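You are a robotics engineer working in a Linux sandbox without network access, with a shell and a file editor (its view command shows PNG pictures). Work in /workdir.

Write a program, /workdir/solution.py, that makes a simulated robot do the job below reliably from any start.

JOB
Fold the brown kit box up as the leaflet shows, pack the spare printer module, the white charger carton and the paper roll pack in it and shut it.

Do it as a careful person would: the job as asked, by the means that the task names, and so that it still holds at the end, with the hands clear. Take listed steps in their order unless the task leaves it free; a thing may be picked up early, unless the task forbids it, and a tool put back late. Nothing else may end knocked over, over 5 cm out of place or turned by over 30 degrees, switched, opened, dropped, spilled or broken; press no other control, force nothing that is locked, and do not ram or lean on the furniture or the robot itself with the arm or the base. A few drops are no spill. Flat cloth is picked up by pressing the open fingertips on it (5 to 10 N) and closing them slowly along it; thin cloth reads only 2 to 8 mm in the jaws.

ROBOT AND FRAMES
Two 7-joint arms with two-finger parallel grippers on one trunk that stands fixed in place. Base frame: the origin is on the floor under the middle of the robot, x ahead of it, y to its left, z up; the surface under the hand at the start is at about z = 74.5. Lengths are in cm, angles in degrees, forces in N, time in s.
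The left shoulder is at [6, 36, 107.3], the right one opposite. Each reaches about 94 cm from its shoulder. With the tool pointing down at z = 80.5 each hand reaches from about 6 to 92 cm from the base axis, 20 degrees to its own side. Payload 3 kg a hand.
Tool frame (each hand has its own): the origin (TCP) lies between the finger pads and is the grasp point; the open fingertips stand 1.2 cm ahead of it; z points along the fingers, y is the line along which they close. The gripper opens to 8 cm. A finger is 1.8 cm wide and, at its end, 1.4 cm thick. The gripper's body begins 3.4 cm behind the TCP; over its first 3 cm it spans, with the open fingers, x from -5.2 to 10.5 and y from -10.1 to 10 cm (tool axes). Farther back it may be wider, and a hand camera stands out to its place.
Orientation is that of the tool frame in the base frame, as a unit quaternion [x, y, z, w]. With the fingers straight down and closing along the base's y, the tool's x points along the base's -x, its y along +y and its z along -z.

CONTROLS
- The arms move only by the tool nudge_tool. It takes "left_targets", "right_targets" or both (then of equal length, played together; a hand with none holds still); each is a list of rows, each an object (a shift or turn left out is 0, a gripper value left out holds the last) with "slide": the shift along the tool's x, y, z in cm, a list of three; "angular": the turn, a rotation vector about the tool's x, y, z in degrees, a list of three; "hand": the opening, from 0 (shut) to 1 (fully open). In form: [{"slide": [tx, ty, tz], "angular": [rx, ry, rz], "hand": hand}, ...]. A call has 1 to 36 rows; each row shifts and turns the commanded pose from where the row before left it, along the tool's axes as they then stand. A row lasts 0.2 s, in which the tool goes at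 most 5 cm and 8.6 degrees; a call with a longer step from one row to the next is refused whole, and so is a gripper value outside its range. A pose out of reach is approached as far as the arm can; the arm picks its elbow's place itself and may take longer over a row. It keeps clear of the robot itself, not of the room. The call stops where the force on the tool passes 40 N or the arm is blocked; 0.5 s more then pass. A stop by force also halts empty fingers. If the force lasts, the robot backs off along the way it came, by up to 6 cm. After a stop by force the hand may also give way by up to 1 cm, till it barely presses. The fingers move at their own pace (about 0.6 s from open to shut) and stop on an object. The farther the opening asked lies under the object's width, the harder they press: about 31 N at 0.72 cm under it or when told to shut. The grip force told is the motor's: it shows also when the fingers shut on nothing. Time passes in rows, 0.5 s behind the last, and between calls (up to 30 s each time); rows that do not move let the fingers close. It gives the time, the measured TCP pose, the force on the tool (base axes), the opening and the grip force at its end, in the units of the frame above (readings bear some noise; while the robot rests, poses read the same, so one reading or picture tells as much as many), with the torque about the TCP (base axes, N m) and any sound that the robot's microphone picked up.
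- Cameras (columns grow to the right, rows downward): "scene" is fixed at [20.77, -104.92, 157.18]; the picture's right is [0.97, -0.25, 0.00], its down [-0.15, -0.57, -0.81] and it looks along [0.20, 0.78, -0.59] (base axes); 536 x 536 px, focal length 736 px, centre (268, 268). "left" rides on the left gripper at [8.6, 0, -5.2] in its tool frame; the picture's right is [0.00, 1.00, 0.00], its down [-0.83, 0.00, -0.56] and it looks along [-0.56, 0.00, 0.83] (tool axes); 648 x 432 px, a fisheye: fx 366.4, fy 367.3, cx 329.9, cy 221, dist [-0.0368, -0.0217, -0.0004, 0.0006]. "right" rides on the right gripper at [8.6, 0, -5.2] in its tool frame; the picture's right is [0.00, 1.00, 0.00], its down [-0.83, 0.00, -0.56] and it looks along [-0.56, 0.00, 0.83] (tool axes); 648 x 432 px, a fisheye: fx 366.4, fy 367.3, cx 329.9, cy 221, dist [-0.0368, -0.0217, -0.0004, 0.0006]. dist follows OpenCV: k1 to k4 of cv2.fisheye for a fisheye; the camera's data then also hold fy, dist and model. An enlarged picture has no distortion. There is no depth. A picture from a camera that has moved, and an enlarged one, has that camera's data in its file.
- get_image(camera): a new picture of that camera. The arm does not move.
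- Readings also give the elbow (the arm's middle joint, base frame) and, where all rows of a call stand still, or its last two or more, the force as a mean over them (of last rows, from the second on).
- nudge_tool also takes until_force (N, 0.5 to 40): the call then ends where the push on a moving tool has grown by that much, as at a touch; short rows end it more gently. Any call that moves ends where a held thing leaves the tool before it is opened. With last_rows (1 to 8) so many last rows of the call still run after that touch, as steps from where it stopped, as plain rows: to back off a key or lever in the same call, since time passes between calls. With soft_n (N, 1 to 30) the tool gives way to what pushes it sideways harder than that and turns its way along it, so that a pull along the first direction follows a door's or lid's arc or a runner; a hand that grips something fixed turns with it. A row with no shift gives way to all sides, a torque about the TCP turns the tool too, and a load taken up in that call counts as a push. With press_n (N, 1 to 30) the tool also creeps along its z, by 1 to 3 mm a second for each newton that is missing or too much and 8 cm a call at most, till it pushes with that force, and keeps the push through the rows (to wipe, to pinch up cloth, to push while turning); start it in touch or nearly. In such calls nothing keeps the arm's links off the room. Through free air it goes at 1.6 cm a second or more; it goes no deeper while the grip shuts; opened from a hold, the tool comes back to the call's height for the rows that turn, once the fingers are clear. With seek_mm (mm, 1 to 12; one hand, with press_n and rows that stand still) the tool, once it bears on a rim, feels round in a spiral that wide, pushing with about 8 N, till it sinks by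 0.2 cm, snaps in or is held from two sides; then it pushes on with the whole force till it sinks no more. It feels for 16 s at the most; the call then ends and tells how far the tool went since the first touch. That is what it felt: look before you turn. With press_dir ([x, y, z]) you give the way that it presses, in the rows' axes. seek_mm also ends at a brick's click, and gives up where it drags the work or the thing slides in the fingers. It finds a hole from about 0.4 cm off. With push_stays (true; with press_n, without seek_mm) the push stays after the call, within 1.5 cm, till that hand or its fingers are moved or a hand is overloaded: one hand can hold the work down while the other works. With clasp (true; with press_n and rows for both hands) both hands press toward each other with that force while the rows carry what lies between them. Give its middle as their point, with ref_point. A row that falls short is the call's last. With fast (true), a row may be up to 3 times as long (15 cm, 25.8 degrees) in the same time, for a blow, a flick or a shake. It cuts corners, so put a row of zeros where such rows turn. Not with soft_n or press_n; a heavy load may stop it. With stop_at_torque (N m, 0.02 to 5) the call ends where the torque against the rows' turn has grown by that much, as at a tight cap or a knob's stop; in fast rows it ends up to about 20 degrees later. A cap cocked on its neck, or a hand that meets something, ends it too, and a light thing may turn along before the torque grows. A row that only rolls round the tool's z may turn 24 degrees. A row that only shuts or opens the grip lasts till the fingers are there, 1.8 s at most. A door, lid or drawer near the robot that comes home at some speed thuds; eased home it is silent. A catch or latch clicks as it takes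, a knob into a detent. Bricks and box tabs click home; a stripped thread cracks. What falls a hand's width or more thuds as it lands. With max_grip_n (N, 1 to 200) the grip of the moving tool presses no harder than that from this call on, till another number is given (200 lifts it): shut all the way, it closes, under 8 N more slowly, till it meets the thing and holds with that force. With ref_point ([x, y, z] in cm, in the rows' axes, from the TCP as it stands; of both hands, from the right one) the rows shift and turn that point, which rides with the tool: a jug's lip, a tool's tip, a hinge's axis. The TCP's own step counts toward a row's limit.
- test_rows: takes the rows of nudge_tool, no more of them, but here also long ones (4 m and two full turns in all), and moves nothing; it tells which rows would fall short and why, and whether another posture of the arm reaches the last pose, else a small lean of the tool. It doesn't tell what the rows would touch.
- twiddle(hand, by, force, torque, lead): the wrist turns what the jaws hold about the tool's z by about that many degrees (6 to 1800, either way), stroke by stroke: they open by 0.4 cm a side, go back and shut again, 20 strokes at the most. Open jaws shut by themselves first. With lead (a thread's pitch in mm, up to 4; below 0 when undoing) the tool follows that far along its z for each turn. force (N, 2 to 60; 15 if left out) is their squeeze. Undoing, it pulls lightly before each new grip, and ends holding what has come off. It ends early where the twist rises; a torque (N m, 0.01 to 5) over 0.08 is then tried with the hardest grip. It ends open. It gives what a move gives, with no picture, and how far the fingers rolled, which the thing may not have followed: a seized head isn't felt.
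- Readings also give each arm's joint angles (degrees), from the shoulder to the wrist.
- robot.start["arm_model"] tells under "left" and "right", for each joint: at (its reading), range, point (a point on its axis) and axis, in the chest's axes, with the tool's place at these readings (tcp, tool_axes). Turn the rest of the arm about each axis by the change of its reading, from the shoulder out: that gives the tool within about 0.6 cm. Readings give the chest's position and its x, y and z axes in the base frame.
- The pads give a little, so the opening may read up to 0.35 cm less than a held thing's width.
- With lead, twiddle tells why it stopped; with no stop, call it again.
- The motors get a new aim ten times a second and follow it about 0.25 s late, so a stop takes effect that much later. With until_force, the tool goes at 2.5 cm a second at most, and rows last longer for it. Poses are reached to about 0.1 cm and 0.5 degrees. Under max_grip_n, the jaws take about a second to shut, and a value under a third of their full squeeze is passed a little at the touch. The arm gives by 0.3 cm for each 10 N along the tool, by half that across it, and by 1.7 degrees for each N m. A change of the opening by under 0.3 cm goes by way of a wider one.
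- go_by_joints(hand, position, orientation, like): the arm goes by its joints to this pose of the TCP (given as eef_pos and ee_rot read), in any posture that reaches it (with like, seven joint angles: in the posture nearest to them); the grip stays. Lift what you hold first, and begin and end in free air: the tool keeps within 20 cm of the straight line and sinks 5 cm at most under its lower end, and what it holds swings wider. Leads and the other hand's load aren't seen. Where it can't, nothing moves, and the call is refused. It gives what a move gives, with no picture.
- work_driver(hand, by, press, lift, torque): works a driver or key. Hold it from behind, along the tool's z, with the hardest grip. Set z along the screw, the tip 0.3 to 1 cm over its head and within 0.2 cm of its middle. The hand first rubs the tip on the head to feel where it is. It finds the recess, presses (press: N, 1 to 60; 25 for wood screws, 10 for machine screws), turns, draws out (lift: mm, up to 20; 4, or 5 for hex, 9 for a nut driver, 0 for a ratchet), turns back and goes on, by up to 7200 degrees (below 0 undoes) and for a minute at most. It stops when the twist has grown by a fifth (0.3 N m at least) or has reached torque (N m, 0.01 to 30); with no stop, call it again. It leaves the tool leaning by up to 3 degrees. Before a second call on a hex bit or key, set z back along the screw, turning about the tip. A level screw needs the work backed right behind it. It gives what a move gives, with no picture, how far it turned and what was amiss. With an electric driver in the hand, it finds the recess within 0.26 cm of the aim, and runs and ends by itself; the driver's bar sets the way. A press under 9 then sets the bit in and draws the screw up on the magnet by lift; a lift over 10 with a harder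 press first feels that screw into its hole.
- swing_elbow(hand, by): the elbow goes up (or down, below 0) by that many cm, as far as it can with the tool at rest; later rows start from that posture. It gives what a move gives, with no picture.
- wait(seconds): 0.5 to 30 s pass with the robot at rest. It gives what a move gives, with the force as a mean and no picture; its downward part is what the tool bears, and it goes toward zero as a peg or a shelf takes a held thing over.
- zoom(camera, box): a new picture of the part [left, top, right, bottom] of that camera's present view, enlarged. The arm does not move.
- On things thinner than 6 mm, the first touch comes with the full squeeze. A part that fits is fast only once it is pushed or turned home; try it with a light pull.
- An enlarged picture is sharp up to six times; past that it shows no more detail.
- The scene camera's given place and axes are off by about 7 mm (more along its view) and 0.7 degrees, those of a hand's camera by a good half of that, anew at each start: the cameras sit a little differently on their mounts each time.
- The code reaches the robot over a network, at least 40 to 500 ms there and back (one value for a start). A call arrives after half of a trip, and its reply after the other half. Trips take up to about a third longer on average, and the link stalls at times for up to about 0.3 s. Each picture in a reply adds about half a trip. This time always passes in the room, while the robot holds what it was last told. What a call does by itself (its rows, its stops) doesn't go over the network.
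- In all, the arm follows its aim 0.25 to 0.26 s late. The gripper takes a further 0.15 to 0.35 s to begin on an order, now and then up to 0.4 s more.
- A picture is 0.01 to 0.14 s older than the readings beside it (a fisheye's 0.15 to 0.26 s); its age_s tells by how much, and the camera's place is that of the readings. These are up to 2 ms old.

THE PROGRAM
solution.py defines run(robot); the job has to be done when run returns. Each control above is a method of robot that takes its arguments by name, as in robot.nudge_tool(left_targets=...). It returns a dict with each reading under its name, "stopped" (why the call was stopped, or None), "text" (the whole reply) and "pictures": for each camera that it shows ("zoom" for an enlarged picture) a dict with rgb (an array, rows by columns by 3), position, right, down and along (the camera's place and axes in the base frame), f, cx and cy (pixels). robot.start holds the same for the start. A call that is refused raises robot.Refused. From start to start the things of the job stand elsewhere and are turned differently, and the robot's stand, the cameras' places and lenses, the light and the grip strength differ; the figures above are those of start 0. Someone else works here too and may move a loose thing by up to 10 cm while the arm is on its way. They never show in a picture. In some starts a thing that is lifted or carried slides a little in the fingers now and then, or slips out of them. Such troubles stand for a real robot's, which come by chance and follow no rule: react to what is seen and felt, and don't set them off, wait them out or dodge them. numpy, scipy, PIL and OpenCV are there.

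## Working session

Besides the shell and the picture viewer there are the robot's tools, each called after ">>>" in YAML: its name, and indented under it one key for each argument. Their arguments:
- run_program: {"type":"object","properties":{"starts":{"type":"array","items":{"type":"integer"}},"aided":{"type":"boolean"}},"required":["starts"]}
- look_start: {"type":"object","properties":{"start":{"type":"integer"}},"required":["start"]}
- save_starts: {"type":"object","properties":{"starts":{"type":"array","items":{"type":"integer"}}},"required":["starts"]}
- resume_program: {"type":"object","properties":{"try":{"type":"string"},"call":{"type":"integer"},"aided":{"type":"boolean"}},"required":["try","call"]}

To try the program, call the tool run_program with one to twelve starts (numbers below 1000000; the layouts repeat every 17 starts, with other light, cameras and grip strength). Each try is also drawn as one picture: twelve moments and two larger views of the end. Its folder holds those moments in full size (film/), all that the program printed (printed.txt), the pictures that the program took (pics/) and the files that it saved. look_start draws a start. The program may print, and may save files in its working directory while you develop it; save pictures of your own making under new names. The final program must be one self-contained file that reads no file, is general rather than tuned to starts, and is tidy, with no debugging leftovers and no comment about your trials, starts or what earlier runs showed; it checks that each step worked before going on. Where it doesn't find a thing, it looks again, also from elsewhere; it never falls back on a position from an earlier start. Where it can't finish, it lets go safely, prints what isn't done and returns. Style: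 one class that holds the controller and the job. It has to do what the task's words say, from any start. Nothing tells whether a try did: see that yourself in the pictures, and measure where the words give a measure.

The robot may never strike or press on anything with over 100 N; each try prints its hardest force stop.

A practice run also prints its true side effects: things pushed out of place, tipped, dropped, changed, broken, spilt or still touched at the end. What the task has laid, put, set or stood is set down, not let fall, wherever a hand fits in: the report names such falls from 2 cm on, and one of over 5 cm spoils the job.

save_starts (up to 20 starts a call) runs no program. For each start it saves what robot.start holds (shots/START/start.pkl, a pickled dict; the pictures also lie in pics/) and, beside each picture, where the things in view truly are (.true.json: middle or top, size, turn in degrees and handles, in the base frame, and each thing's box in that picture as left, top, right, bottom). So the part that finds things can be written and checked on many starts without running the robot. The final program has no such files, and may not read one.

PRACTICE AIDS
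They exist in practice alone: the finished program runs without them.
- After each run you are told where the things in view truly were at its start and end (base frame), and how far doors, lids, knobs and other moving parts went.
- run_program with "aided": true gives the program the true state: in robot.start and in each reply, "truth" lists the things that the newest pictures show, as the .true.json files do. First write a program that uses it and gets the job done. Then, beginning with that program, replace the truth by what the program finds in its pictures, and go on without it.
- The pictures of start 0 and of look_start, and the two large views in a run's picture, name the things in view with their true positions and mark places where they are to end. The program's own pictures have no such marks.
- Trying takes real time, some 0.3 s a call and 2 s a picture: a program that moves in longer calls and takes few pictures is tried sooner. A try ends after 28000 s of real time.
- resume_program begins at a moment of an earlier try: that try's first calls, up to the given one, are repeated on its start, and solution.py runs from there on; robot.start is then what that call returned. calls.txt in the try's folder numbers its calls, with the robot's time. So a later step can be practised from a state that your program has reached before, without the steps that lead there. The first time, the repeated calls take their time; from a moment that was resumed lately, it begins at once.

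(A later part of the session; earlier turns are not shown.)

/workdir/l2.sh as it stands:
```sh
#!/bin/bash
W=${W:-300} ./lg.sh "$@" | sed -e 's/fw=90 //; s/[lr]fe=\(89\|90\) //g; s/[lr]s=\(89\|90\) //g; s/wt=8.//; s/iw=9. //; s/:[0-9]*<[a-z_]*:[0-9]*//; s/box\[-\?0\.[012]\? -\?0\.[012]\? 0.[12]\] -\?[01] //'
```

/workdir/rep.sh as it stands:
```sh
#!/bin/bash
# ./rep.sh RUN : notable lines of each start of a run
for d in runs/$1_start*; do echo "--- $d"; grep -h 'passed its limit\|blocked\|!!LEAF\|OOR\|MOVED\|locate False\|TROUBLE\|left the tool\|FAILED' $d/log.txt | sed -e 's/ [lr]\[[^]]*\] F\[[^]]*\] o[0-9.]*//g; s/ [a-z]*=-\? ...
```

>>> run_program:
  starts: [22,31,32,33,34,35]
  aided: true

```text
start 22: the program ran to its end; ended at 1016 s after 433 calls; force stops 3, the hardest at 40 N; side effects: none; picture: runs/073_start22/film.png
truly, at the start (base frame, cm): brown kit box middle [48.4, -15.5, 74.6], turned -179.0 degrees; spare printer module middle [61.4, 11.8, 76.1], turned -77.0 degrees; brown kit box inside top [48.4, -15.6, 74.8], turned -179.0 degrees; white charger carton middle [47.5, 15.0, 75.9], turned 87.0 degrees; paper roll pack middle [49.7, 26.7, 76.0], turned 41.0 degrees; leaflet middle [78.9, -21.0, 87.8], turned -97.0 degrees; brown kit box left back ear middle [60.8, -25.6, 74.6], turned to 0.0 degrees (shut 90.0, open 0.0); brown kit box left lid wing middle [60.0, -35.9, 74.6], turned to 0.0 degrees (shut 90.0, open 0.0); brown kit box back wall middle [48.6, -25.9, 74.6], turned to -0.0 degrees (shut 90.0, open 0.0); brown kit box lid middle [48.9, -35.9, 74.6], turned to 0.0 degrees (shut 90.0, open 0.0); brown kit box left side middle [60.6, -15.1, 74.6], turned to 0.0 degrees (shut 90.0, open 0.0);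 brown kit box lid flap middle [49.1, -45.4, 74.6], turned to 0.0 degrees (shut 90.0, open 0.0); brown kit box inner wall middle [48.0, 0.7, 74.6], turned to -0.0 degrees (shut 90.0, open 0.0); brown kit box wall top middle [48.0, -2.1, 74.6], turned to -0.0 degrees (shut 90.0, open 0.0); brown kit box right lid wing middle [37.7, -36.5, 74.6], turned to 0.0 degrees (shut 90.0, open 0.0); brown kit box left front ear middle [60.3, -4.7, 74.6], turned to -0.0 degrees (shut 90.0, open 0.0)
truly, at the end (base frame, cm): brown kit box middle [50.4, -2.3, 74.6], turned 177.0 degrees; spare printer module middle [45.2, -0.1, 76.7], turned 3.0 degrees; paper roll pack middle [55.6, 1.5, 76.3], turned 87.0 degrees; brown kit box wall top middle [50.7, 5.3, 79.8], turned to 88.8 degrees (shut 90.0, open 0.0); brown kit box lid flap middle [50.7, 4.3, 80.0], turned to 92.1 degrees (shut 90.0, open 0.0); long card divider middle [49.8, -70.5, 77.0], turned 0.0 degrees; brown kit box right front ear middle [44.0, 5.6, 77.2], turned to 89.6 degrees (shut 90.0, open 0.0); brown kit box front wall middle [50.8, 5.6, 77.2], turned to 89.4 degrees (shut 90.0, open 0.0); brown kit box inner wall middle [50.7, 4.9, 77.3], turned to 90.4 degrees (shut 90.0, open 0.0); short card divider middle [49.8, -75.0, 77.0], turned 0.0 degrees; divider holder middle [49.8, -75.0, 75.4], turned -90.0 degrees; brown kit box right lid wing middle [41.2, -2.1, 79.0], turned to 89.8 degrees (shut 90.0, open 0.0); brown kit box lid middle [50.3, -3.2, 80.9], turned to 84.1 degrees (shut 90.0, open 0.0); brown kit box right side middle [40.7, -1.9, 77.2], turned to 89.3 degrees (shut 90.0, open 0.0); short card divider middle [49.8, -79.5, 77.0], turned 0.0 degrees; brown kit box left side middle [60.1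, -2.8, 77.2], turned to 89.2 degrees (shut 90.0, open 0.0)
truly, parts that move: brown kit box left back ear turns from 90 (shut) to 0 (open) degrees: 0 at the start, -36.3 to 148.2 on the way, 89.4 at the end; brown kit box left lid wing turns from 90 (shut) to 0 (open) degrees: 0 at the start, 0 to 165.3 on the way, 92.6 at the end; brown kit box back wall turns from 90 (shut) to 0 (open) degrees: -0 at the start, -6.2 to 90.6 on the way, 86.8 at the end; brown kit box lid turns from 90 (shut) to 0 (open) degrees: 0 at the start, -0.6 to 84.4 on the way, 84.1 at the end; brown kit box left side turns from 90 (shut) to 0 (open) degrees: 0 at the start, 0 to 149.6 on the way, 89.2 at the end; brown kit box lid flap turns from 90 (shut) to 0 (open) degrees: 0 at the start, 0 to 121.1 on the way, 92.1 at the end; brown kit box inner wall turns from 90 (shut) to 0 (open) degrees: -0 at the start, -0 to 110.1 on the way, 90.4 at the end; brown kit box wall top turns from 90 (shut) to 0 (open) degrees: -0 at the start, -0 to 98.1 on the way, 88.8 at the end
clear the work area: stopped in row 9 (left hand): the held thing left the tool; the commanded pose is now the measured one
shut the lid: the lid is not seen leaning over the tray
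shut the lid: did not take
shut the lid: stopped in row 3 (right hand): the force on the tool passed its limit at 40 N (the readings are from after the stop); the commanded pose is now the measured one
shut the lid: stopped in row 24 (right hand): the force on the tool passed its limit at 40 N (the readings are from after the stop); the commanded pose is now the measured one
#432 the lid FAILED [-0.54 -0.68  0.25] 109 70 97
Not done: shut the lid.

start 31: the program ran to its end; ended at 862 s after 363 calls; force stops 0; side effects: none; picture: runs/073_start31/film.png
truly, at the start (base frame, cm): brown kit box middle [47.6, 1.4, 74.6], turned -171.0 degrees; spare printer module middle [67.2, 23.3, 76.1], turned 39.0 degrees; brown kit box inside top [47.6, 1.2, 74.8], turned -171.0 degrees; white charger carton middle [38.1, 27.8, 75.9], turned 126.0 degrees; paper roll pack middle [56.1, 33.1, 76.0], turned 138.0 degrees; leaflet middle [76.5, -13.4, 87.8], turned -98.0 degrees; brown kit box left back ear middle [61.2, -7.0, 74.6], turned to 0.0 degrees (shut 90.0, open 0.0); brown kit box left side middle [59.7, 3.3, 74.6], turned to 0.0 degrees (shut 90.0, open 0.0); brown kit box left lid wing middle [61.8, -17.4, 74.6], turned to 0.0 degrees (shut 90.0, open 0.0); brown kit box back wall middle [49.2, -9.0, 74.6], turned to -0.0 degrees (shut 90.0, open 0.0); brown kit box left front ear middle [58.0, 13.6, 74.6], turned to -0.0 degrees (shut 90.0, open 0.0); brown kit box lid middle [50.7, -18.8, 74.6], turned to 0.0 degrees (shut 90.0, open 0.0); brown kit box inner wall middle [45.1, 17.4, 74.6], turned to -0.0 degrees (shut 90.0, open 0.0); brown kit box wall top middle [45.5, 14.6, 74.6], turned to -0.0 degrees (shut 90.0, open 0.0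); brown kit box front wall middle [46.0, 11.7, 74.6], turned to -0.0 degrees (shut 90.0, open 0.0); brown kit box lid flap middle [52.2, -28.2, 74.6], turned to 0.0 degrees (shut 90.0, open 0.0)
truly, at the end (base frame, cm): brown kit box middle [50.4, -1.3, 74.6], turned 178.0 degrees; spare printer module middle [45.7, -0.1, 76.4], turned -2.0 degrees; long card divider middle [49.8, -65.5, 77.0], turned 0.0 degrees; brown kit box wall top middle [50.7, 6.3, 79.8], turned to 84.5 degrees (shut 90.0, open 0.0); short card divider middle [49.8, -70.0, 77.0], turned 0.0 degrees; brown kit box front wall middle [50.7, 6.6, 77.2], turned to 89.5 degrees (shut 90.0, open 0.0); brown kit box inner wall middle [50.6, 5.9, 77.3], turned to 94.7 degrees (shut 90.0, open 0.0); divider holder middle [49.8, -70.0, 75.4], turned -90.0 degrees; brown kit box lid flap middle [50.6, 5.5, 77.0], turned to 84.9 degrees (shut 90.0, open 0.0); short card divider middle [49.8, -74.5, 77.0], turned 0.0 degrees; brown kit box lid middle [50.4, -2.0, 79.4], turned to 94.9 degrees (shut 90.0, open 0.0); brown kit box right side middle [40.8, -0.9, 77.2], turned to 90.7 degrees (shut 90.0, open 0.0); brown kit box right lid wing middle [41.2, -1.4, 77.4], turned to 92.1 degrees (shut 90.0, open 0.0); brown kit box left side middle [60.0, -1.6, 77.2], turned to 89.7 degrees (shut 90.0, open 0.0)
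truly, parts that move: brown kit box left back ear turns from 90 (shut) to 0 (open) degrees: 0 at the start, -44.8 to 149.5 on the way, 89.5 at the end; brown kit box left side turns from 90 (shut) to 0 (open) degrees: 0 at the start, 0 to 151.3 on the way, 89.7 at the end; brown kit box left lid wing turns from 90 (shut) to 0 (open) degrees: 0 at the start, 0 to 166.2 on the way, 93.1 at the end; brown kit box back wall turns from 90 (shut) to 0 (open) degrees: -0 at the start, -7.3 to 90.5 on the way, 87.7 at the end; brown kit box left front ear turns from 90 (shut) to 0 (open) degrees: -0 at the start, -46.8 to 152.9 on the way, 89.6 at the end; brown kit box lid turns from 90 (shut) to 0 (open) degrees: 0 at the start, -0.6 to 94.9 on the way, 94.9 at the end; brown kit box inner wall turns from 90 (shut) to 0 (open) degrees: -0 at the start, -0 to 109.5 on the way, 94.7 at the end; brown kit box wall top turns from 90 (shut) to 0 (open) degrees: -0 at the start, -0 to 98.3 on the way, 84.5 at the end
fold the near side: the blank does not slide to its station
The box is folded, packed and shut.

start 32: the program ran to its end; ended at 955 s after 431 calls; force stops 0; side effects: none; picture: runs/073_start32/film.png
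truly, at the start (base frame, cm): brown kit box middle [48.7, -27.6, 74.6], turned -161.0 degrees; spare printer module middle [49.4, 13.0, 76.1], turned -84.0 degrees; brown kit box inside top [48.8, -27.7, 74.8], turned -161.0 degrees; white charger carton middle [36.3, 11.8, 75.9], turned 168.0 degrees; paper roll pack middle [39.9, -1.5, 76.0], turned 148.0 degrees; brown kit box back wall middle [52.1, -37.5, 74.6], turned to -0.0 degrees (shut 90.0, open 0.0); brown kit box left side middle [60.3, -23.6, 74.6], turned to 0.0 degrees (shut 90.0, open 0.0); brown kit box left back ear middle [63.6, -33.5, 74.6], turned to 0.0 degrees (shut 90.0, open 0.0); brown kit box right side middle [37.2, -31.5, 74.6], turned to 0.0 degrees (shut 90.0, open 0.0); brown kit box right back ear middle [40.5, -41.4, 74.6], turned to 0.0 degrees (shut 90.0, open 0.0); brown kit box lid middle [55.3, -46.9, 74.6], turned to 0.0 degrees (shut 90.0, open 0.0); brown kit box front wall middle [45.3, -17.7, 74.6], turned to -0.0 degrees (shut 90.0, open 0.0); marker pen middle [81.8, 7.0, 75.4], turned 160.0 degrees; brown kit box wall top middle [44.4, -14.9, 74.6], turned to -0.0 degrees (shut 90.0, open 0.0); brown kit box left lid wing middle [66.0, -43.6, 74.6], turned to 0.0 degrees (shut 90.0, open 0.0); brown kit box right lid wing middle [44.9, -50.8, 74.6], turned to 0.0 degrees (shut 90.0, open 0.0)
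truly, at the end (base frame, cm): brown kit box middle [50.4, -1.0, 74.6], turned 178.0 degrees; spare printer module middle [45.8, 0.3, 76.4], turned -2.0 degrees; brown kit box wall top middle [50.7, 6.6, 79.7], turned to 94.8 degrees (shut 90.0, open 0.0); brown kit box front wall middle [50.7, 6.9, 77.2], turned to 89.5 degrees (shut 90.0, open 0.0); brown kit box inner wall middle [50.6, 6.2, 77.2], turned to 84.4 degrees (shut 90.0, open 0.0); brown kit box lid flap middle [50.6, 5.8, 77.0], turned to 84.8 degrees (shut 90.0, open 0.0); brown kit box lid middle [50.4, -1.7, 79.4], turned to 94.8 degrees (shut 90.0, open 0.0); brown kit box right side middle [40.8, -0.6, 77.2], turned to 90.3 degrees (shut 90.0, open 0.0); brown kit box right lid wing middle [41.3, -1.1, 77.5], turned to 93.4 degrees (shut 90.0, open 0.0); brown kit box left side middle [60.0, -1.3, 77.2], turned to 90.1 degrees (shut 90.0, open 0.0); long card divider middle [44.8, -85.5, 77.0], turned 0.0 degrees
truly, parts that move: brown kit box back wall turns from 90 (shut) to 0 (open) degrees: -0 at the start, -6.9 to 90.5 on the way, 87.7 at the end; brown kit box left side turns from 90 (shut) to 0 (open) degrees: 0 at the start, 0 to 152.2 on the way, 90.1 at the end; brown kit box left back ear turns from 90 (shut) to 0 (open) degrees: 0 at the start, -49.2 to 153 on the way, 89.5 at the end; brown kit box right side turns from 90 (shut) to 0 (open) degrees: 0 at the start, 0 to 153.4 on the way, 90.3 at the end; brown kit box right back ear turns from 90 (shut) to 0 (open) degrees: 0 at the start, -53.9 to 155.6 on the way, 89.5 at the end; brown kit box lid turns from 90 (shut) to 0 (open) degrees: 0 at the start, -0.6 to 94.9 on the way, 94.8 at the end; brown kit box front wall turns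 from 90 (shut) to 0 (open) degrees: -0 at the start, -0 to 90.5 on the way, 89.5 at the end; brown kit box wall top turns from 90 (shut) to 0 (open) degrees: -0 at the start, -0.1 to 98.3 on the way, 94.8 at the end
clear the work area: stopped in row 10 (left hand): the held thing left the tool; the commanded pose is now the measured one
fold the near side: did not take
pack the paper roll pack: stopped in row 3 (left hand): the held thing left the tool; the commanded pose is now the measured one
The box is folded, packed and shut.

start 33: the program ran to its end; ended at 809 s after 355 calls; force stops 0; side effects: none; picture: runs/073_start33/film.png
truly, at the start (base frame, cm): brown kit box middle [39.3, -15.5, 74.6], turned 174.0 degrees; spare printer module middle [59.7, 8.9, 76.1], turned 13.0 degrees; brown kit box inside top [39.3, -15.7, 74.8], turned 174.0 degrees; white charger carton middle [48.9, 16.4, 75.9], turned -13.0 degrees; paper roll pack middle [35.0, 12.3, 76.0], turned 149.0 degrees; leaflet middle [78.5, -20.7, 87.8], turned -86.0 degrees; brown kit box inner wall middle [41.1, 0.6, 74.6], turned to -0.0 degrees (shut 90.0, open 0.0); brown kit box wall top middle [40.8, -2.2, 74.6], turned to -0.0 degrees (shut 90.0, open 0.0); brown kit box left front ear middle [52.6, -6.4, 74.6], turned to -0.0 degrees (shut 90.0, open 0.0); brown kit box left back ear middle [50.3, -27.2, 74.6], turned to 0.0 degrees (shut 90.0, open 0.0); brown kit box left side middle [51.5, -16.8, 74.6], turned to 0.0 degrees (shut 90.0, open 0.0); brown kit box front wall middle [40.5, -5.1, 74.6], turned to -0.0 degrees (shut 90.0, open 0.0); marker pen middle [81.8, 17.0, 75.4], turned 160.0 degrees; brown kit box left lid wing middle [48.2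, -37.3, 74.6], turned to 0.0 degrees (shut 90.0, open 0.0); brown kit box right front ear middle [28.4, -3.7, 74.6], turned to -0.0 degrees (shut 90.0, open 0.0); brown kit box back wall middle [38.2, -25.9, 74.6], turned to -0.0 degrees (shut 90.0, open 0.0)
truly, at the end (base frame, cm): brown kit box middle [50.2, -1.7, 74.6], turned 177.0 degrees; spare printer module middle [45.4, -0.5, 76.4], turned -3.0 degrees; brown kit box wall top middle [50.6, 5.9, 79.8], turned to 86.5 degrees (shut 90.0, open 0.0); brown kit box right front ear middle [43.9, 6.2, 77.2], turned to 89.6 degrees (shut 90.0, open 0.0); brown kit box front wall middle [50.7, 6.2, 77.2], turned to 89.4 degrees (shut 90.0, open 0.0); brown kit box inner wall middle [50.6, 5.5, 77.3], turned to 92.6 degrees (shut 90.0, open 0.0); brown kit box lid flap middle [50.6, 5.0, 77.0], turned to 85.3 degrees (shut 90.0, open 0.0); long card divider middle [44.8, -75.5, 77.0], turned 0.0 degrees; brown kit box right side middle [40.6, -1.2, 77.2], turned to 89.6 degrees (shut 90.0, open 0.0); brown kit box lid middle [50.2, -2.4, 79.4], turned to 94.5 degrees (shut 90.0, open 0.0); brown kit box right lid wing middle [41.1, -1.7, 77.5], turned to 92.9 degrees (shut 90.0, open 0.0); short card divider middle [44.8, -80.0, 77.0], turned 0.0 degrees; divider holder middle [44.8, -80.0, 75.4], turned -90.0 degrees; brown kit box left side middle [59.9, -2.2, 77.2], turned to 89.9 degrees (shut 90.0, open 0.0); short card divider middle [44.8, -84.5, 77.0], turned 0.0 degrees
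truly, parts that move: brown kit box inner wall turns from 90 (shut) to 0 (open) degrees: -0 at the start, -0 to 107.3 on the way, 92.6 at the end; brown kit box wall top turns from 90 (shut) to 0 (open) degrees: -0 at the start, -0.1 to 98.1 on the way, 86.5 at the end; brown kit box left front ear turns from 90 (shut) to 0 (open) degrees: -0 at the start, -51.2 to 155 on the way, 89.6 at the end; brown kit box left back ear turns from 90 (shut) to 0 (open) degrees: 0 at the start, -49 to 151.8 on the way, 89.5 at the end; brown kit box left side turns from 90 (shut) to 0 (open) degrees: 0 at the start, 0 to 152.6 on the way, 89.9 at the end; brown kit box front wall turns from 90 (shut) to 0 (open) degrees: -0 at the start, -0 to 90.5 on the way, 89.4 at the end; brown kit box left lid wing turns from 90 (shut) to 0 (open) degrees: 0 at the start, 0 to 164.9 on the way, 93.1 at the end; brown kit box right front ear turns from 90 (shut) to 0 (open) degrees: -0 at the start, -32.6 to 153.9 on the way, 89.6 at the end
The box is folded, packed and shut.

start 34: the program ran to its end; ended at 948 s after 406 calls; force stops 0; side effects: none; picture: runs/073_start34/film.png
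truly, at the start (base frame, cm): brown kit box middle [42.0, -9.6, 74.6], turned 175.0 degrees; spare printer module middle [67.0, 12.7, 76.1], turned 109.0 degrees; brown kit box inside top [42.0, -9.8, 74.8], turned 175.0 degrees; white charger carton middle [32.3, 21.2, 75.9], turned -143.0 degrees; paper roll pack middle [46.4, 25.9, 76.0], turned 125.0 degrees; leaflet middle [75.0, -16.0, 87.8], turned -83.0 degrees; brown kit box left side middle [54.2, -10.7, 74.6], turned to 0.0 degrees (shut 90.0, open 0.0); brown kit box left back ear middle [53.3, -21.1, 74.6], turned to 0.0 degrees (shut 90.0, open 0.0); brown kit box left front ear middle [55.1, -0.2, 74.6], turned to -0.0 degrees (shut 90.0, open 0.0); brown kit box left lid wing middle [51.4, -31.3, 74.6], turned to 0.0 degrees (shut 90.0, open 0.0); brown kit box back wall middle [41.1, -20.1, 74.6], turned to -0.0 degrees (shut 90.0, open 0.0); brown kit box lid middle [40.3, -30.0, 74.6], turned to 0.0 degrees (shut 90.0, open 0.0); brown kit box front wall middle [43.0, 0.8, 74.6], turned to -0.0 degrees (shut 90.0, open 0.0); brown kit box wall top middle [43.2, 3.7, 74.6], turned to -0.0 degrees (shut 90.0, open 0.0); brown kit box inner wall middle [43.4, 6.5, 74.6], turned to -0.0 degrees (shut 90.0, open 0.0); marker pen middle [81.8, 22.0, 75.4], turned 160.0 degrees
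truly, at the end (base frame, cm): brown kit box middle [50.4, -1.2, 74.6], turned 177.0 degrees; spare printer module middle [45.5, 0.3, 76.4], turned 174.0 degrees; brown kit box wall top middle [50.9, 6.4, 79.8], turned to 83.3 degrees (shut 90.0, open 0.0); long card divider middle [44.8, -70.5, 77.0], turned 0.0 degrees; brown kit box right front ear middle [44.1, 6.8, 77.2], turned to 89.6 degrees (shut 90.0, open 0.0); brown kit box front wall middle [50.9, 6.7, 77.2], turned to 89.5 degrees (shut 90.0, open 0.0); brown kit box inner wall middle [50.8, 6.0, 77.3], turned to 95.9 degrees (shut 90.0, open 0.0); brown kit box lid flap middle [50.8, 5.5, 77.1], turned to 85.4 degrees (shut 90.0, open 0.0); short card divider middle [44.8, -75.0, 77.0], turned 0.0 degrees; divider holder middle [44.8, -75.0, 75.4], turned -90.0 degrees; brown kit box right side middle [40.8, -0.7, 77.2], turned to 89.7 degrees (shut 90.0, open 0.0); brown kit box lid middle [50.4, -1.9, 79.5], turned to 94.4 degrees (shut 90.0, open 0.0); brown kit box right lid wing middle [41.3, -1.1, 77.5], turned to 91.8 degrees (shut 90.0, open 0.0); short card divider middle [44.8, -79.5, 77.0], turned 0.0 degrees; brown kit box left side middle [60.1, -1.8, 77.2], turned to 89.6 degrees (shut 90.0, open 0.0); brown kit box right back ear middle [43.2, -8.4, 77.2], turned to 89.5 degrees (shut 90.0, open 0.0)
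truly, parts that move: brown kit box left side turns from 90 (shut) to 0 (open) degrees: 0 at the start, 0 to 153 on the way, 89.6 at the end; brown kit box left back ear turns from 90 (shut) to 0 (open) degrees: 0 at the start, -52.7 to 150.2 on the way, 89.5 at the end; brown kit box left front ear turns from 90 (shut) to 0 (open) degrees: -0 at the start, -52.8 to 152.6 on the way, 89.6 at the end; brown kit box left lid wing turns from 90 (shut) to 0 (open) degrees: 0 at the start, 0 to 164.2 on the way, 92.6 at the end; brown kit box back wall turns from 90 (shut) to 0 (open) degrees: -0 at the start, -6.4 to 90.5 on the way, 87.7 at the end; brown kit box lid turns from 90 (shut) to 0 (open) degrees: 0 at the start, -0.6 to 94.4 on the way, 94.4 at the end; brown kit box front wall turns from 90 (shut) to 0 (open) degrees: -0 at the start, -0 to 90.5 on the way, 89.5 at the end; brown kit box wall top turns from 90 (shut) to 0 (open) degrees: -0 at the start, -0 to 98.1 on the way, 83.3 at the end
clear the work area: the printer module is no longer where it was seen
fold and lock the front wall: a pose was out of reach
fold and lock the front wall: a pose was out of reach
fold and lock the front wall: a pose was out of reach
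The box is folded, packed and shut.

start 35: the program ran to its end; ended at 921 s after 388 calls; force stops 0; side effects: none; picture: runs/073_start35/film.png
truly, at the start (base frame, cm): brown kit box middle [51.8, -21.7, 74.6], turned 170.0 degrees; spare printer module middle [50.4, 9.1, 76.1], turned 137.0 degrees; brown kit box inside top [51.7, -21.9, 74.8], turned 170.0 degrees; white charger carton middle [37.9, 16.3, 75.9], turned -82.0 degrees; paper roll pack middle [33.8, 4.7, 76.0], turned -156.0 degrees; brown kit box right side middle [39.7, -19.5, 74.6], turned to 0.0 degrees (shut 90.0, open 0.0); brown kit box back wall middle [49.9, -32.0, 74.6], turned to -0.0 degrees (shut 90.0, open 0.0); brown kit box right back ear middle [37.9, -29.8, 74.6], turned to 0.0 degrees (shut 90.0, open 0.0); brown kit box front wall middle [53.7, -11.4, 74.6], turned to -0.0 degrees (shut 90.0, open 0.0); brown kit box right front ear middle [41.7, -9.2, 74.6], turned to -0.0 degrees (shut 90.0, open 0.0); marker pen middle [86.8, 12.0, 75.4], turned 160.0 degrees; brown kit box inner wall middle [54.7, -5.8, 74.6], turned to -0.0 degrees (shut 90.0, open 0.0); brown kit box lid middle [48.1, -41.8, 74.6], turned to 0.0 degrees (shut 90.0, open 0.0); brown kit box right lid wing middle [37.0, -40.1, 74.6], turned to 0.0 degrees (shut 90.0, open 0.0); brown kit box left side middle [63.8, -23.9, 74.6], turned to 0.0 degrees (shut 90.0, open 0.0); brown kit box wall top middle [54.2, -8.6, 74.6], turned to -0.0 degrees (shut 90.0, open 0.0)
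truly, at the end (base frame, cm): brown kit box middle [50.1, -1.5, 74.6], turned 177.0 degrees; spare printer module middle [45.6, 0.1, 76.4], turned 178.0 degrees; brown kit box wall top middle [50.4, 6.1, 79.8], turned to 88.6 degrees (shut 90.0, open 0.0); brown kit box front wall middle [50.4, 6.4, 77.2], turned to 89.4 degrees (shut 90.0, open 0.0); brown kit box inner wall middle [50.4, 5.7, 77.3], turned to 90.6 degrees (shut 90.0, open 0.0); brown kit box lid flap middle [50.4, 5.2, 77.0], turned to 85.1 degrees (shut 90.0, open 0.0); brown kit box lid middle [50.0, -2.2, 79.5], turned to 94.6 degrees (shut 90.0, open 0.0); brown kit box right side middle [40.4, -1.1, 77.2], turned to 89.8 degrees (shut 90.0, open 0.0); brown kit box right lid wing middle [40.9, -1.5, 77.5], turned to 92.4 degrees (shut 90.0, open 0.0); long card divider middle [49.8, -80.5, 77.0], turned 0.0 degrees; brown kit box left side middle [59.7, -2.0, 77.2], turned to 90.0 degrees (shut 90.0, open 0.0); short card divider middle [49.8, -85.0, 77.0], turned 0.0 degrees
truly, parts that move: brown kit box right side turns from 90 (shut) to 0 (open) degrees: 0 at the start, 0 to 152.4 on the way, 89.8 at the end; brown kit box back wall turns from 90 (shut) to 0 (open) degrees: -0 at the start, -10.9 to 90.5 on the way, 87.7 at the end; brown kit box right back ear turns from 90 (shut) to 0 (open) degrees: 0 at the start, -50.8 to 154 on the way, 89.5 at the end; brown kit box front wall turns from 90 (shut) to 0 (open) degrees: -0 at the start, -0 to 90.5 on the way, 89.4 at the end; brown kit box right front ear turns from 90 (shut) to 0 (open) degrees: -0 at the start, -49.8 to 153.4 on the way, 89.6 at the end; brown kit box inner wall turns from 90 (shut) to 0 (open) degrees: -0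 at the start, -0 to 110.3 on the way, 90.6 at the end; brown kit box lid turns from 90 (shut) to 0 (open) degrees: 0 at the start, -0.5 to 94.6 on the way, 94.6 at the end; brown kit box right lid wing turns from 90 (shut) to 0 (open) degrees: 0 at the start, 0 to 164.8 on the way, 92.4 at the end
pack the paper roll pack: the paper roll pack met something on its way down
The box is folded, packed and shut.
```

```bash
cd /workdir; W=150 ./rep.sh 073; grep -n '==' runs/073_start22/log.txt | tail -4
```

```text
--- runs/073_start22
#23 44 set_down<put_aside  touch MOVED r module[ 0.1 0.5 -4.2]t0
 TROUBLE "solution.py", line 323, in travel | "solution.py", line 242, in move | raise RuntimeError(stopped) | RuntimeError: stopped in row 9 (left ha
#107 227 unpin<fold_side  FSl40 
#334 771 push_lid<lift_lid  MOVED r module[0.1 0.5 1.2]t11 MOVED r carton[0. 0.6 2.2]t11 MOVED oll pack[0. 0.5 1.2]t11
#335 774 lift_lid<shut  MOVED r module[0.2 3.2 0.2]t44 MOVED r carton[0.2 0.8 1.5]t18 MOVED oll pack[0.1 0.6 0.8]t18
#337 790 raise_back_wall<shut  MOVED r carton[ 0.4 0.6 -0.1]t17 MOVED oll pack[ 0.5 3.2 -0.9]t17
#338 793 raise_back_wall<shut  MOVED r carton[ 1.1 1.4 -0.3]t17 MOVED oll pack[0.4 1. 0. ]t17
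#339 794 unpin<shut  MOVED r module[0. 1.8 0.1]t42 MOVED r carton[ 0.2 2.1 -0.2]t16 MOVED oll pack[ 0.5 2. -0.1]t16
#341 797 push_lid<shut  MOVED r module[ 0.3 1.6 -0.3]t38 MOVED r carton[ 0.2 1.3 -0.7]t12 MOVED oll pack[ 0.4 1.2 -0.3]t12
 locate False [49.91 -1.86 -4.21] share 0.00
 TROUBLE "solution.py", line 1387, in attempt | "solution.py", line 1336, in shut | raise RuntimeError('the lid is not seen leaning over the tray') | 
#346 809 let_go<recover  MOVED r module[ 0. -0.6 -1.1]t26 MOVED r carton[ 0. -0.7 -2.6]t0 MOVED oll pack[-0.1 -0.6 -0.9]t0
 locate False [49.91 -1.86 -4.21] share 0.00
#359 836 carry<slide  HELD[ 0.3 -3. 0.5]t70 MOVED r carton[-1.5 -5.6 0. ]t0 MOVED oll pack[-1.3 -5.8 -0.1]t0
#363 844 grip<release  MOVED r module[-0.2 -1.1 -0.1]t67
#364 846 slide<block_tray  MOVED r module[ 0. -1.5 -1. ]t26
#390 918 shut<attempt  touch 
#409 959 approach_lid<lift_lid  FSr40 
 TROUBLE "solution.py", line 285, in go | "solution.py", line 242, in move | raise RuntimeError(stopped) | RuntimeError: stopped in row 3 (right hand)
#425 997 approach_lid<lift_lid  FSr40 
 TROUBLE "solution.py", line 323, in travel | "solution.py", line 242, in move | raise RuntimeError(stopped) | RuntimeError: stopped in row 24 (right 
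 #432 the lid FAILED [-0.54 -0.68 0.25] 109 70 97 |
--- runs/073_start31
 TROUBLE "solution.py", line 994, in fold_side | "solution.py", line 909, in slide | raise RuntimeError('the blank does not slide to its station') | R
#165 380 fold_front_wall<attempt  touch 
#354 840 shut<attempt  touch 
--- runs/073_start32
#39 68 set_down<put_aside  touch MOVED oll pack[ 6.6 3.1 -4. ]t0
 TROUBLE "solution.py", line 323, in travel | "solution.py", line 242, in move | raise RuntimeError(stopped) | RuntimeError: stopped in row 10 (left h
#371 814 set_down<pack  MOVED oll pack[-7. -1.1 -6.4]t0
#372 815 set_down<pack  touch 
 TROUBLE "solution.py", line 323, in travel | "solution.py", line 242, in move | raise RuntimeError(stopped) | RuntimeError: stopped in row 3 (left ha
--- runs/073_start33
--- runs/073_start34
#16 34 pick<put_aside  MOVED r module[6.3 0.6 0. ]t0
#17 35 pick<put_aside  MOVED r module[1.2 0. 0. ]t0
 TROUBLE "solution.py", line 879, in put_aside | "solution.py", line 823, in pick | raise RuntimeError(f'the {name} is no longer where it was seen') |
#28 55 pick<put_aside  !!LEAFLET left 1.2
#29 56 pick<put_aside  !!LEAFLET left 1.7
#31 58 pick<put_aside  !!LEAFLET left 1.9
#32 61 grip<pick  !!LEAFLET left 1.9 HELD[-0. 0. 1.3]t0
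#33 62 pick<put_aside  !!LEAFLET left 1.9 HELD[-0. 0. 1.2]t0
#34 63 set_down<put_aside  !!LEAFLET left 0.7 HELD[-0. 0. 1.3]t0
#163 379 fold_front_wall<attempt  !!left hand OOR: row 22 (row 22: the arm would meet the other arm; short by 0.3 cm and 3.0 degrees)
 TROUBLE "solution.py", line 285, in go | "solution.py", line 244, in move | raise RuntimeError('a pose was out of reach') | RuntimeError: a pose was 
#165 381 let_go<recover  !!left hand OOR: row 1 (row 1: the arm would meet the other arm; short by 1.3 cm and 0.0 degrees)
#177 408 fold_front_wall<attempt  !!left hand OOR: row 18 (row 18: the arm would meet the other arm; short by 0.3 cm and 0.0 degrees)
 TROUBLE "solution.py", line 285, in go | "solution.py", line 244, in move | raise RuntimeError('a pose was out of reach') | RuntimeError: a pose was 
#179 410 let_go<recover  !!left hand OOR: row 1 (row 1: the arm would meet the other arm; short by 1.3 cm and 0.0 degrees)
#191 436 fold_front_wall<attempt  !!left hand OOR: row 15 (row 15: the arm would meet the other arm; short by 0.6 cm and 0.0 degrees)
 TROUBLE "solution.py", line 285, in go | "solution.py", line 244, in move | raise RuntimeError('a pose was out of reach') | RuntimeError: a pose was 
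#193 438 let_go<recover  !!left hand OOR: row 1 (row 1: the arm would meet the other arm; short by 1.3 cm and 0.0 degrees)
--- runs/073_start35
 TROUBLE "solution.py", line 1281, in pack | "solution.py", line 848, in set_down | raise RuntimeError(f'the {grasp.name} met something on its way dow
#379 902 shut<attempt  touch 
329:== pack the printer module at 270
357:== pack the charger carton at 291
379:== pack the paper roll pack at 307
401:== shut the lid at 323
```

```bash
cd /workdir; sed -n 401,432p runs/073_start22/log.txt | sed -e 's/fw=90 //; s/[lr][fb]e=[0-9]* //g; s/[lr]s=[0-9]* //g; s/wt=[0-9]*//; s/iw=[0-9]* //; s/:[0-9]*<[a-z_]*:[0-9]*//; s/MOVED.*//' | cut -c1-200; echo; sed -n '/== shut/,$p' runs/073_start33/log.txt | head -24| sed -e 's/fw=90 //; s/[lr][fb]e=[0-9]* //g; s/[lr]s=[0-9]* //g; s/wt=[0-9]*//; s/iw=[0-9]* //; s/:[0-9]*<[a-z_]*:[0-9]*//; s/MOVED.*//' | cut -c1-200
```

```text
== shut the lid at 323
#324 745 look l[-8.44 31.56 26.2 ] F[-0.4  0.6 -0.1] o7.97 r[  2.14 -12.81  28.93] F[-0.   0.4  0.1] o7.94 box[0.  0.1 0.1] 0 llw=94 l=4 lf=61 rlw=92 
#325 0 shoot 
   locate True [49.91 -1.86 -4.21] share 1.00 bw=1 l=4 f=64 ns=91 nw=93 nbe=85 nfe=90 fs=88 fw=95 fbe=84 ffe=89
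#326 749 block_tray r[ -2.59 -46.36  25.98] F[-0.  -0.6 -0.1] o7.94 box[0.1 0.1 0.1] 0 llw=94 l=4 lf=61 rlw=92 
#327 754 block_tray l[-3.57  8.08  8.44] F[-0.7  0.1 -0.1] o1.66 box[0.1 0.1 0.1] 0 llw=94 l=4 lf=61 rlw=92 
#328 755 block_tray l[-4.11  7.62  8.02] F[ 1.2 -0.  -0.2] o1.66 box[0.1 0.1 0.1] 0 llw=94 l=4 lf=61 rlw=92 
#329 756 touch_down l[-4.02  7.53  6.97] F[-0.2 -0.3  0.2] o1.66 box[0.1 0.1 0.1] 0 llw=94 l=4 lf=61 rlw=92  STOP stopped in row 5 (left hand): the force on the tool changed by as much as was asked; t
#330 758 press_down l[-3.97  7.31  6.55] F[-1.  -4.3 15. ] o1.66 box[0.1 0.1 0.2] 0 llw=94 l=4 lf=61 rlw=92 
#331 763 approach_lid r[  2.79 -33.62   3.3 ] F[-0.4 -0.   0.1] o5.93 box[-0.   0.1  0.2] -1 llw=94 l=4 lf=61 rlw=92 
#332 764 approach_lid r[  3.11 -33.38   2.8 ] F[ 0.1 -0.3  0. ] o5.93 box[-0.   0.2  0.2] -1 llw=94 l=4 lf=61 rlw=92 
#333 766 approach_lid r[  3.12 -28.92   2.73] F[ 0.8 -0.3  0.2] o5.93 box[0.1 0.2 0.2] 0 llw=94 l=6 lf=62 rlw=92 
#334 771 push_lid r[  3.15 -11.09  19.79] F[ 0.9 -1.8  0.2] o5.93 box[0.1 0.4 1.6] 0 llw=94 l=16 lf=62 rlw=92  
#335 774 lift_lid r[  3.44 -11.29  17.35] F[ 0.3 -0.7  0.6] o5.93 box[0.1 0.8 2.6] 0 bw=55 fw=89 llw=94 l=14 lf=62 rlw=92  
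#336 782 raise_back_wall r[  4.51 -11.52  11.37] F[-0.9  0.2  0.1] o5.93 box[0.1 0.8 2.5] 0 bw=48 fw=89 llw=94 l=13 lf=62 rlw=92 
#337 790 raise_back_wall r[ 4.43 -6.42  9.87] F[-3.9 -5.3  2. ] o6.0 box[0.4 1.2 2.5] 1 bw=90 fw=89 llw=94 l=8 lf=62 rlw=92  
#338 793 raise_back_wall r[ 2.97 -5.83 10.  ] F[-4.8 -6.7  1.4] o6.0 box[1.1 1.8 2.4] 6 bw=91 llw=93 l=10 lf=62 rlw=92  
#339 794 unpin l[-4.13  7.6   5.36] F[0.8 0.5 0.2] o1.62 box[1.3 4.  2.3] 4 bw=71 fw=89 llw=93 l=9 lf=62 rlw=92  
#340 796 shut l[-4.16 14.57  8.85] F[-0.1 -1.4  0.7] o1.62 box[1.3 4.3 2.3] 4 bw=68 fw=89 llw=93 l=9 lf=62 rlw=92 
#341 797 push_lid r[ 3.   -4.71  8.86] F[-0.8 -1.5 -0.7] o5.96 box[1.4 5.7 1.8] 2 bw=67 fw=89 llw=93 l=9 lf=62 rlw=92  
#342 801 shut l[-5.91 11.3  25.94] F[-0.2 -0.1  0.6] o4.03 box[1.5 5.8 1.8] 2 bw=65 fw=89 llw=93 l=9 lf=61 rlw=92 
#343 0 shoot 
   locate False [49.91 -1.86 -4.21] share 0.00 bw=89 l=60 f=64 ns=91 nw=93 nbe=85 nfe=90 fs=88 fw=95 fbe=84 ffe=89
   TROUBLE "solution.py", line 1387, in attempt | "solution.py", line 1336, in shut | raise RuntimeError('the lid is not seen leaning over the tray') | RuntimeError: the lid is not seen leaning over t
#344 803 unpin r[ 3.02 -4.78  9.78] F[ 0.5 -0.7  0.5] o5.93 box[1.5 5.9 2.1] 1 bw=62 fw=89 llw=93 l=9 lf=61 rlw=92 
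#345 804 let_go r[ 3.02 -4.8  14.87] F[ 0.  -0.5 -0.2] o5.93 box[1.4 6.  2.1] 1 bw=63 fw=89 llw=93 l=9 lf=61 rlw=92 
#346 809 let_go l[-8.09 31.2  25.95] F[0.2 0.4 0.3] o4.03 r[ -2.54 -46.26  26.01] F[ 0.3 -0.   0. ] o5.93 box[1.4 5.7 0.1] 1 bw=63 fw=89 llw=93 l=8 lf=61 rlw=92  
#347 813 look l[-8.29 31.41 25.94] F[ 0.1 -0.3  0.1] o4.03 r[ 1.92 -6.63 29.06] F[0.2 0.4 0. ] o7.93 box[1.4 5.7 0.1] 1 bw=40 fw=89 llw=93 l=8 lf=61 rlw=92 
#348 0 shoot 
   locate False [49.91 -1.86 -4.21] share 0.00 bw=89 l=60 f=64 ns=91 nw=93 nbe=85 nfe=90 fs=88 fw=95 fbe=84 ffe=89
#349 817 look l[-8.24 31.41 26.01] F[ 0.1 -0.4  0. ] o4.03 r[ 1.17 -6.48 37.27] F[-0.4  0.1  0.1] o7.93 box[1.4 5.7 0.1] 1 bw=40 fw=89 llw=93 l=8 lf=61 rlw=92 
#350 0 shoot 

== shut the lid at 319
#320 718 look l[-8.31 31.08 25.68] F[-0.1  0.7 -0.2] o7.99 r[  1.9  -12.87  29.04] F[-0.   0.6 -0.2] o8.0 box[ 0.  -0.1  0.1] -0 llw=93 l=6 lf=57 rlw=93 
#321 0 shoot 
   locate True [49.96 -1.84 -3.95] share 1.00 fw=89 bw=3 l=3 f=60 ns=87 nw=94 nbe=85 nfe=90 fs=90 fw=95 fbe=85 ffe=89
#322 722 block_tray r[ -2.55 -46.34  26.11] F[ 0.1 -0.8 -0.1] o8.0 box[ 0.  -0.1  0.1] -0 llw=93 l=6 lf=57 rlw=93 
#323 727 block_tray l[-3.81  7.92  8.97] F[-0.6  0.4 -1. ] o1.58 box[ 0.  -0.1  0.1] -0 llw=93 l=6 lf=57 rlw=93 
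#324 728 block_tray l[-4.12  7.84  7.89] F[-0.4  0.3 -1.3] o1.58 box[ 0.  -0.1  0.1] -0 llw=93 l=6 lf=57 rlw=93 
#325 729 touch_down l[-4.12  7.85  6.94] F[-0.3  0.9  0.4] o1.58 box[ 0.  -0.1  0.1] -0 llw=93 l=6 lf=57 rlw=93  STOP stopped in row 4 (left hand): the force on the tool changed by as much as was aske
#326 731 press_down l[-4.13  7.79  6.89] F[-4.4  0.6 16.8] o1.58 box[ 0.  -0.1  0.1] -0 llw=93 l=6 lf=57 rlw=93 
#327 736 approach_lid r[  3.08 -33.71   3.51] F[-0.2  0.1  0.3] o5.99 box[ 0.  -0.1  0.1] -0 llw=93 l=6 lf=57 rlw=93 
#328 737 approach_lid r[  2.95 -33.46   2.95] F[-0.5  0.7 -0.1] o5.99 box[ 0.  -0.1  0.1] -0 llw=93 l=6 lf=57 rlw=93 
#329 739 approach_lid r[  2.77 -28.83   2.92] F[-0.2 -0.6  0.3] o5.99 box[ 0.  -0.1  0.1] -0 llw=93 l=9 lf=57 rlw=93 
#330 744 push_lid r[  2.73 -10.99  19.51] F[-0.4 -0.8 -0.5] o5.99 box[ 0.  -0.1  0.1] -0 llw=93 l=19 lf=57 rlw=93 
#331 747 lift_lid r[  3.4  -11.28  17.47] F[ 0.3 -1.2  0.1] o5.99 box[ 0.1 -0.1  0.1] -0 bw=75 llw=93 l=18 lf=57 rlw=93 
#332 755 raise_back_wall r[  4.47 -11.4   11.2 ] F[-0.5 -1.2  0.7] o6.01 box[ 0.1 -0.1  0.1] -0 bw=72 llw=93 l=16 lf=55 rlw=93 
#333 763 raise_back_wall r[ 4.52 -6.24  9.92] F[-2.7 -2.7  2.3] o6.03 box[0.2 0.1 0.1] 1 bw=90 fw=89 llw=93 l=36 lf=55 rlw=93 
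#334 766 raise_back_wall r[ 2.92 -5.67 10.06] F[ 0.2 -1.6  1.4] o6.01 box[0.2 0.1 0.1] 1 bw=90 fw=89 llw=93 l=39 lf=54 rlw=93 
#335 767 unpin l[-4.24  7.84  7.  ] F[0.2 0.4 1.2] o1.57 box[0.2 0.1 0.1] 1 bw=90 fw=89 llw=93 l=39 lf=54 rlw=93 
#336 768 shut l[-4.02 14.76 10.38] F[ 0.4 -0.4  0.2] o1.57 box[0.2 0.1 0.1] 1 bw=90 fw=89 llw=93 l=39 lf=54 rlw=93 
#337 770 push_lid r[ 2.92 -4.74  9.05] F[ 0.9 -1.4  2.5] o5.97 box[0.2 0.1 0.1] 1 bw=90 fw=89 llw=93 l=56 lf=54 rlw=93 
#338 774 shut l[-5.97 11.38 25.95] F[-0.5 -0.   0.4] o4.0 box[0.2 0.1 0.1] 1 bw=90 fw=89 llw=93 l=57 lf=54 rlw=93 
#339 0 shoot 
   locate True [50.28 -1.87 -3.43] share 0.96 fw=89 bw=90 l=57 f=60 ns=87 nw=94 nbe=85 nfe=90 fs=90 fw=95 fbe=85 ffe=89
#340 775 push_lid r[ 2.86 -4.78  8.92] F[-1.9 -1.2  2.6] o5.99 box[-0.1  0.1  0.1] 0 bw=90 fw=89 llw=93 l=57 lf=54 rlw=93 
```

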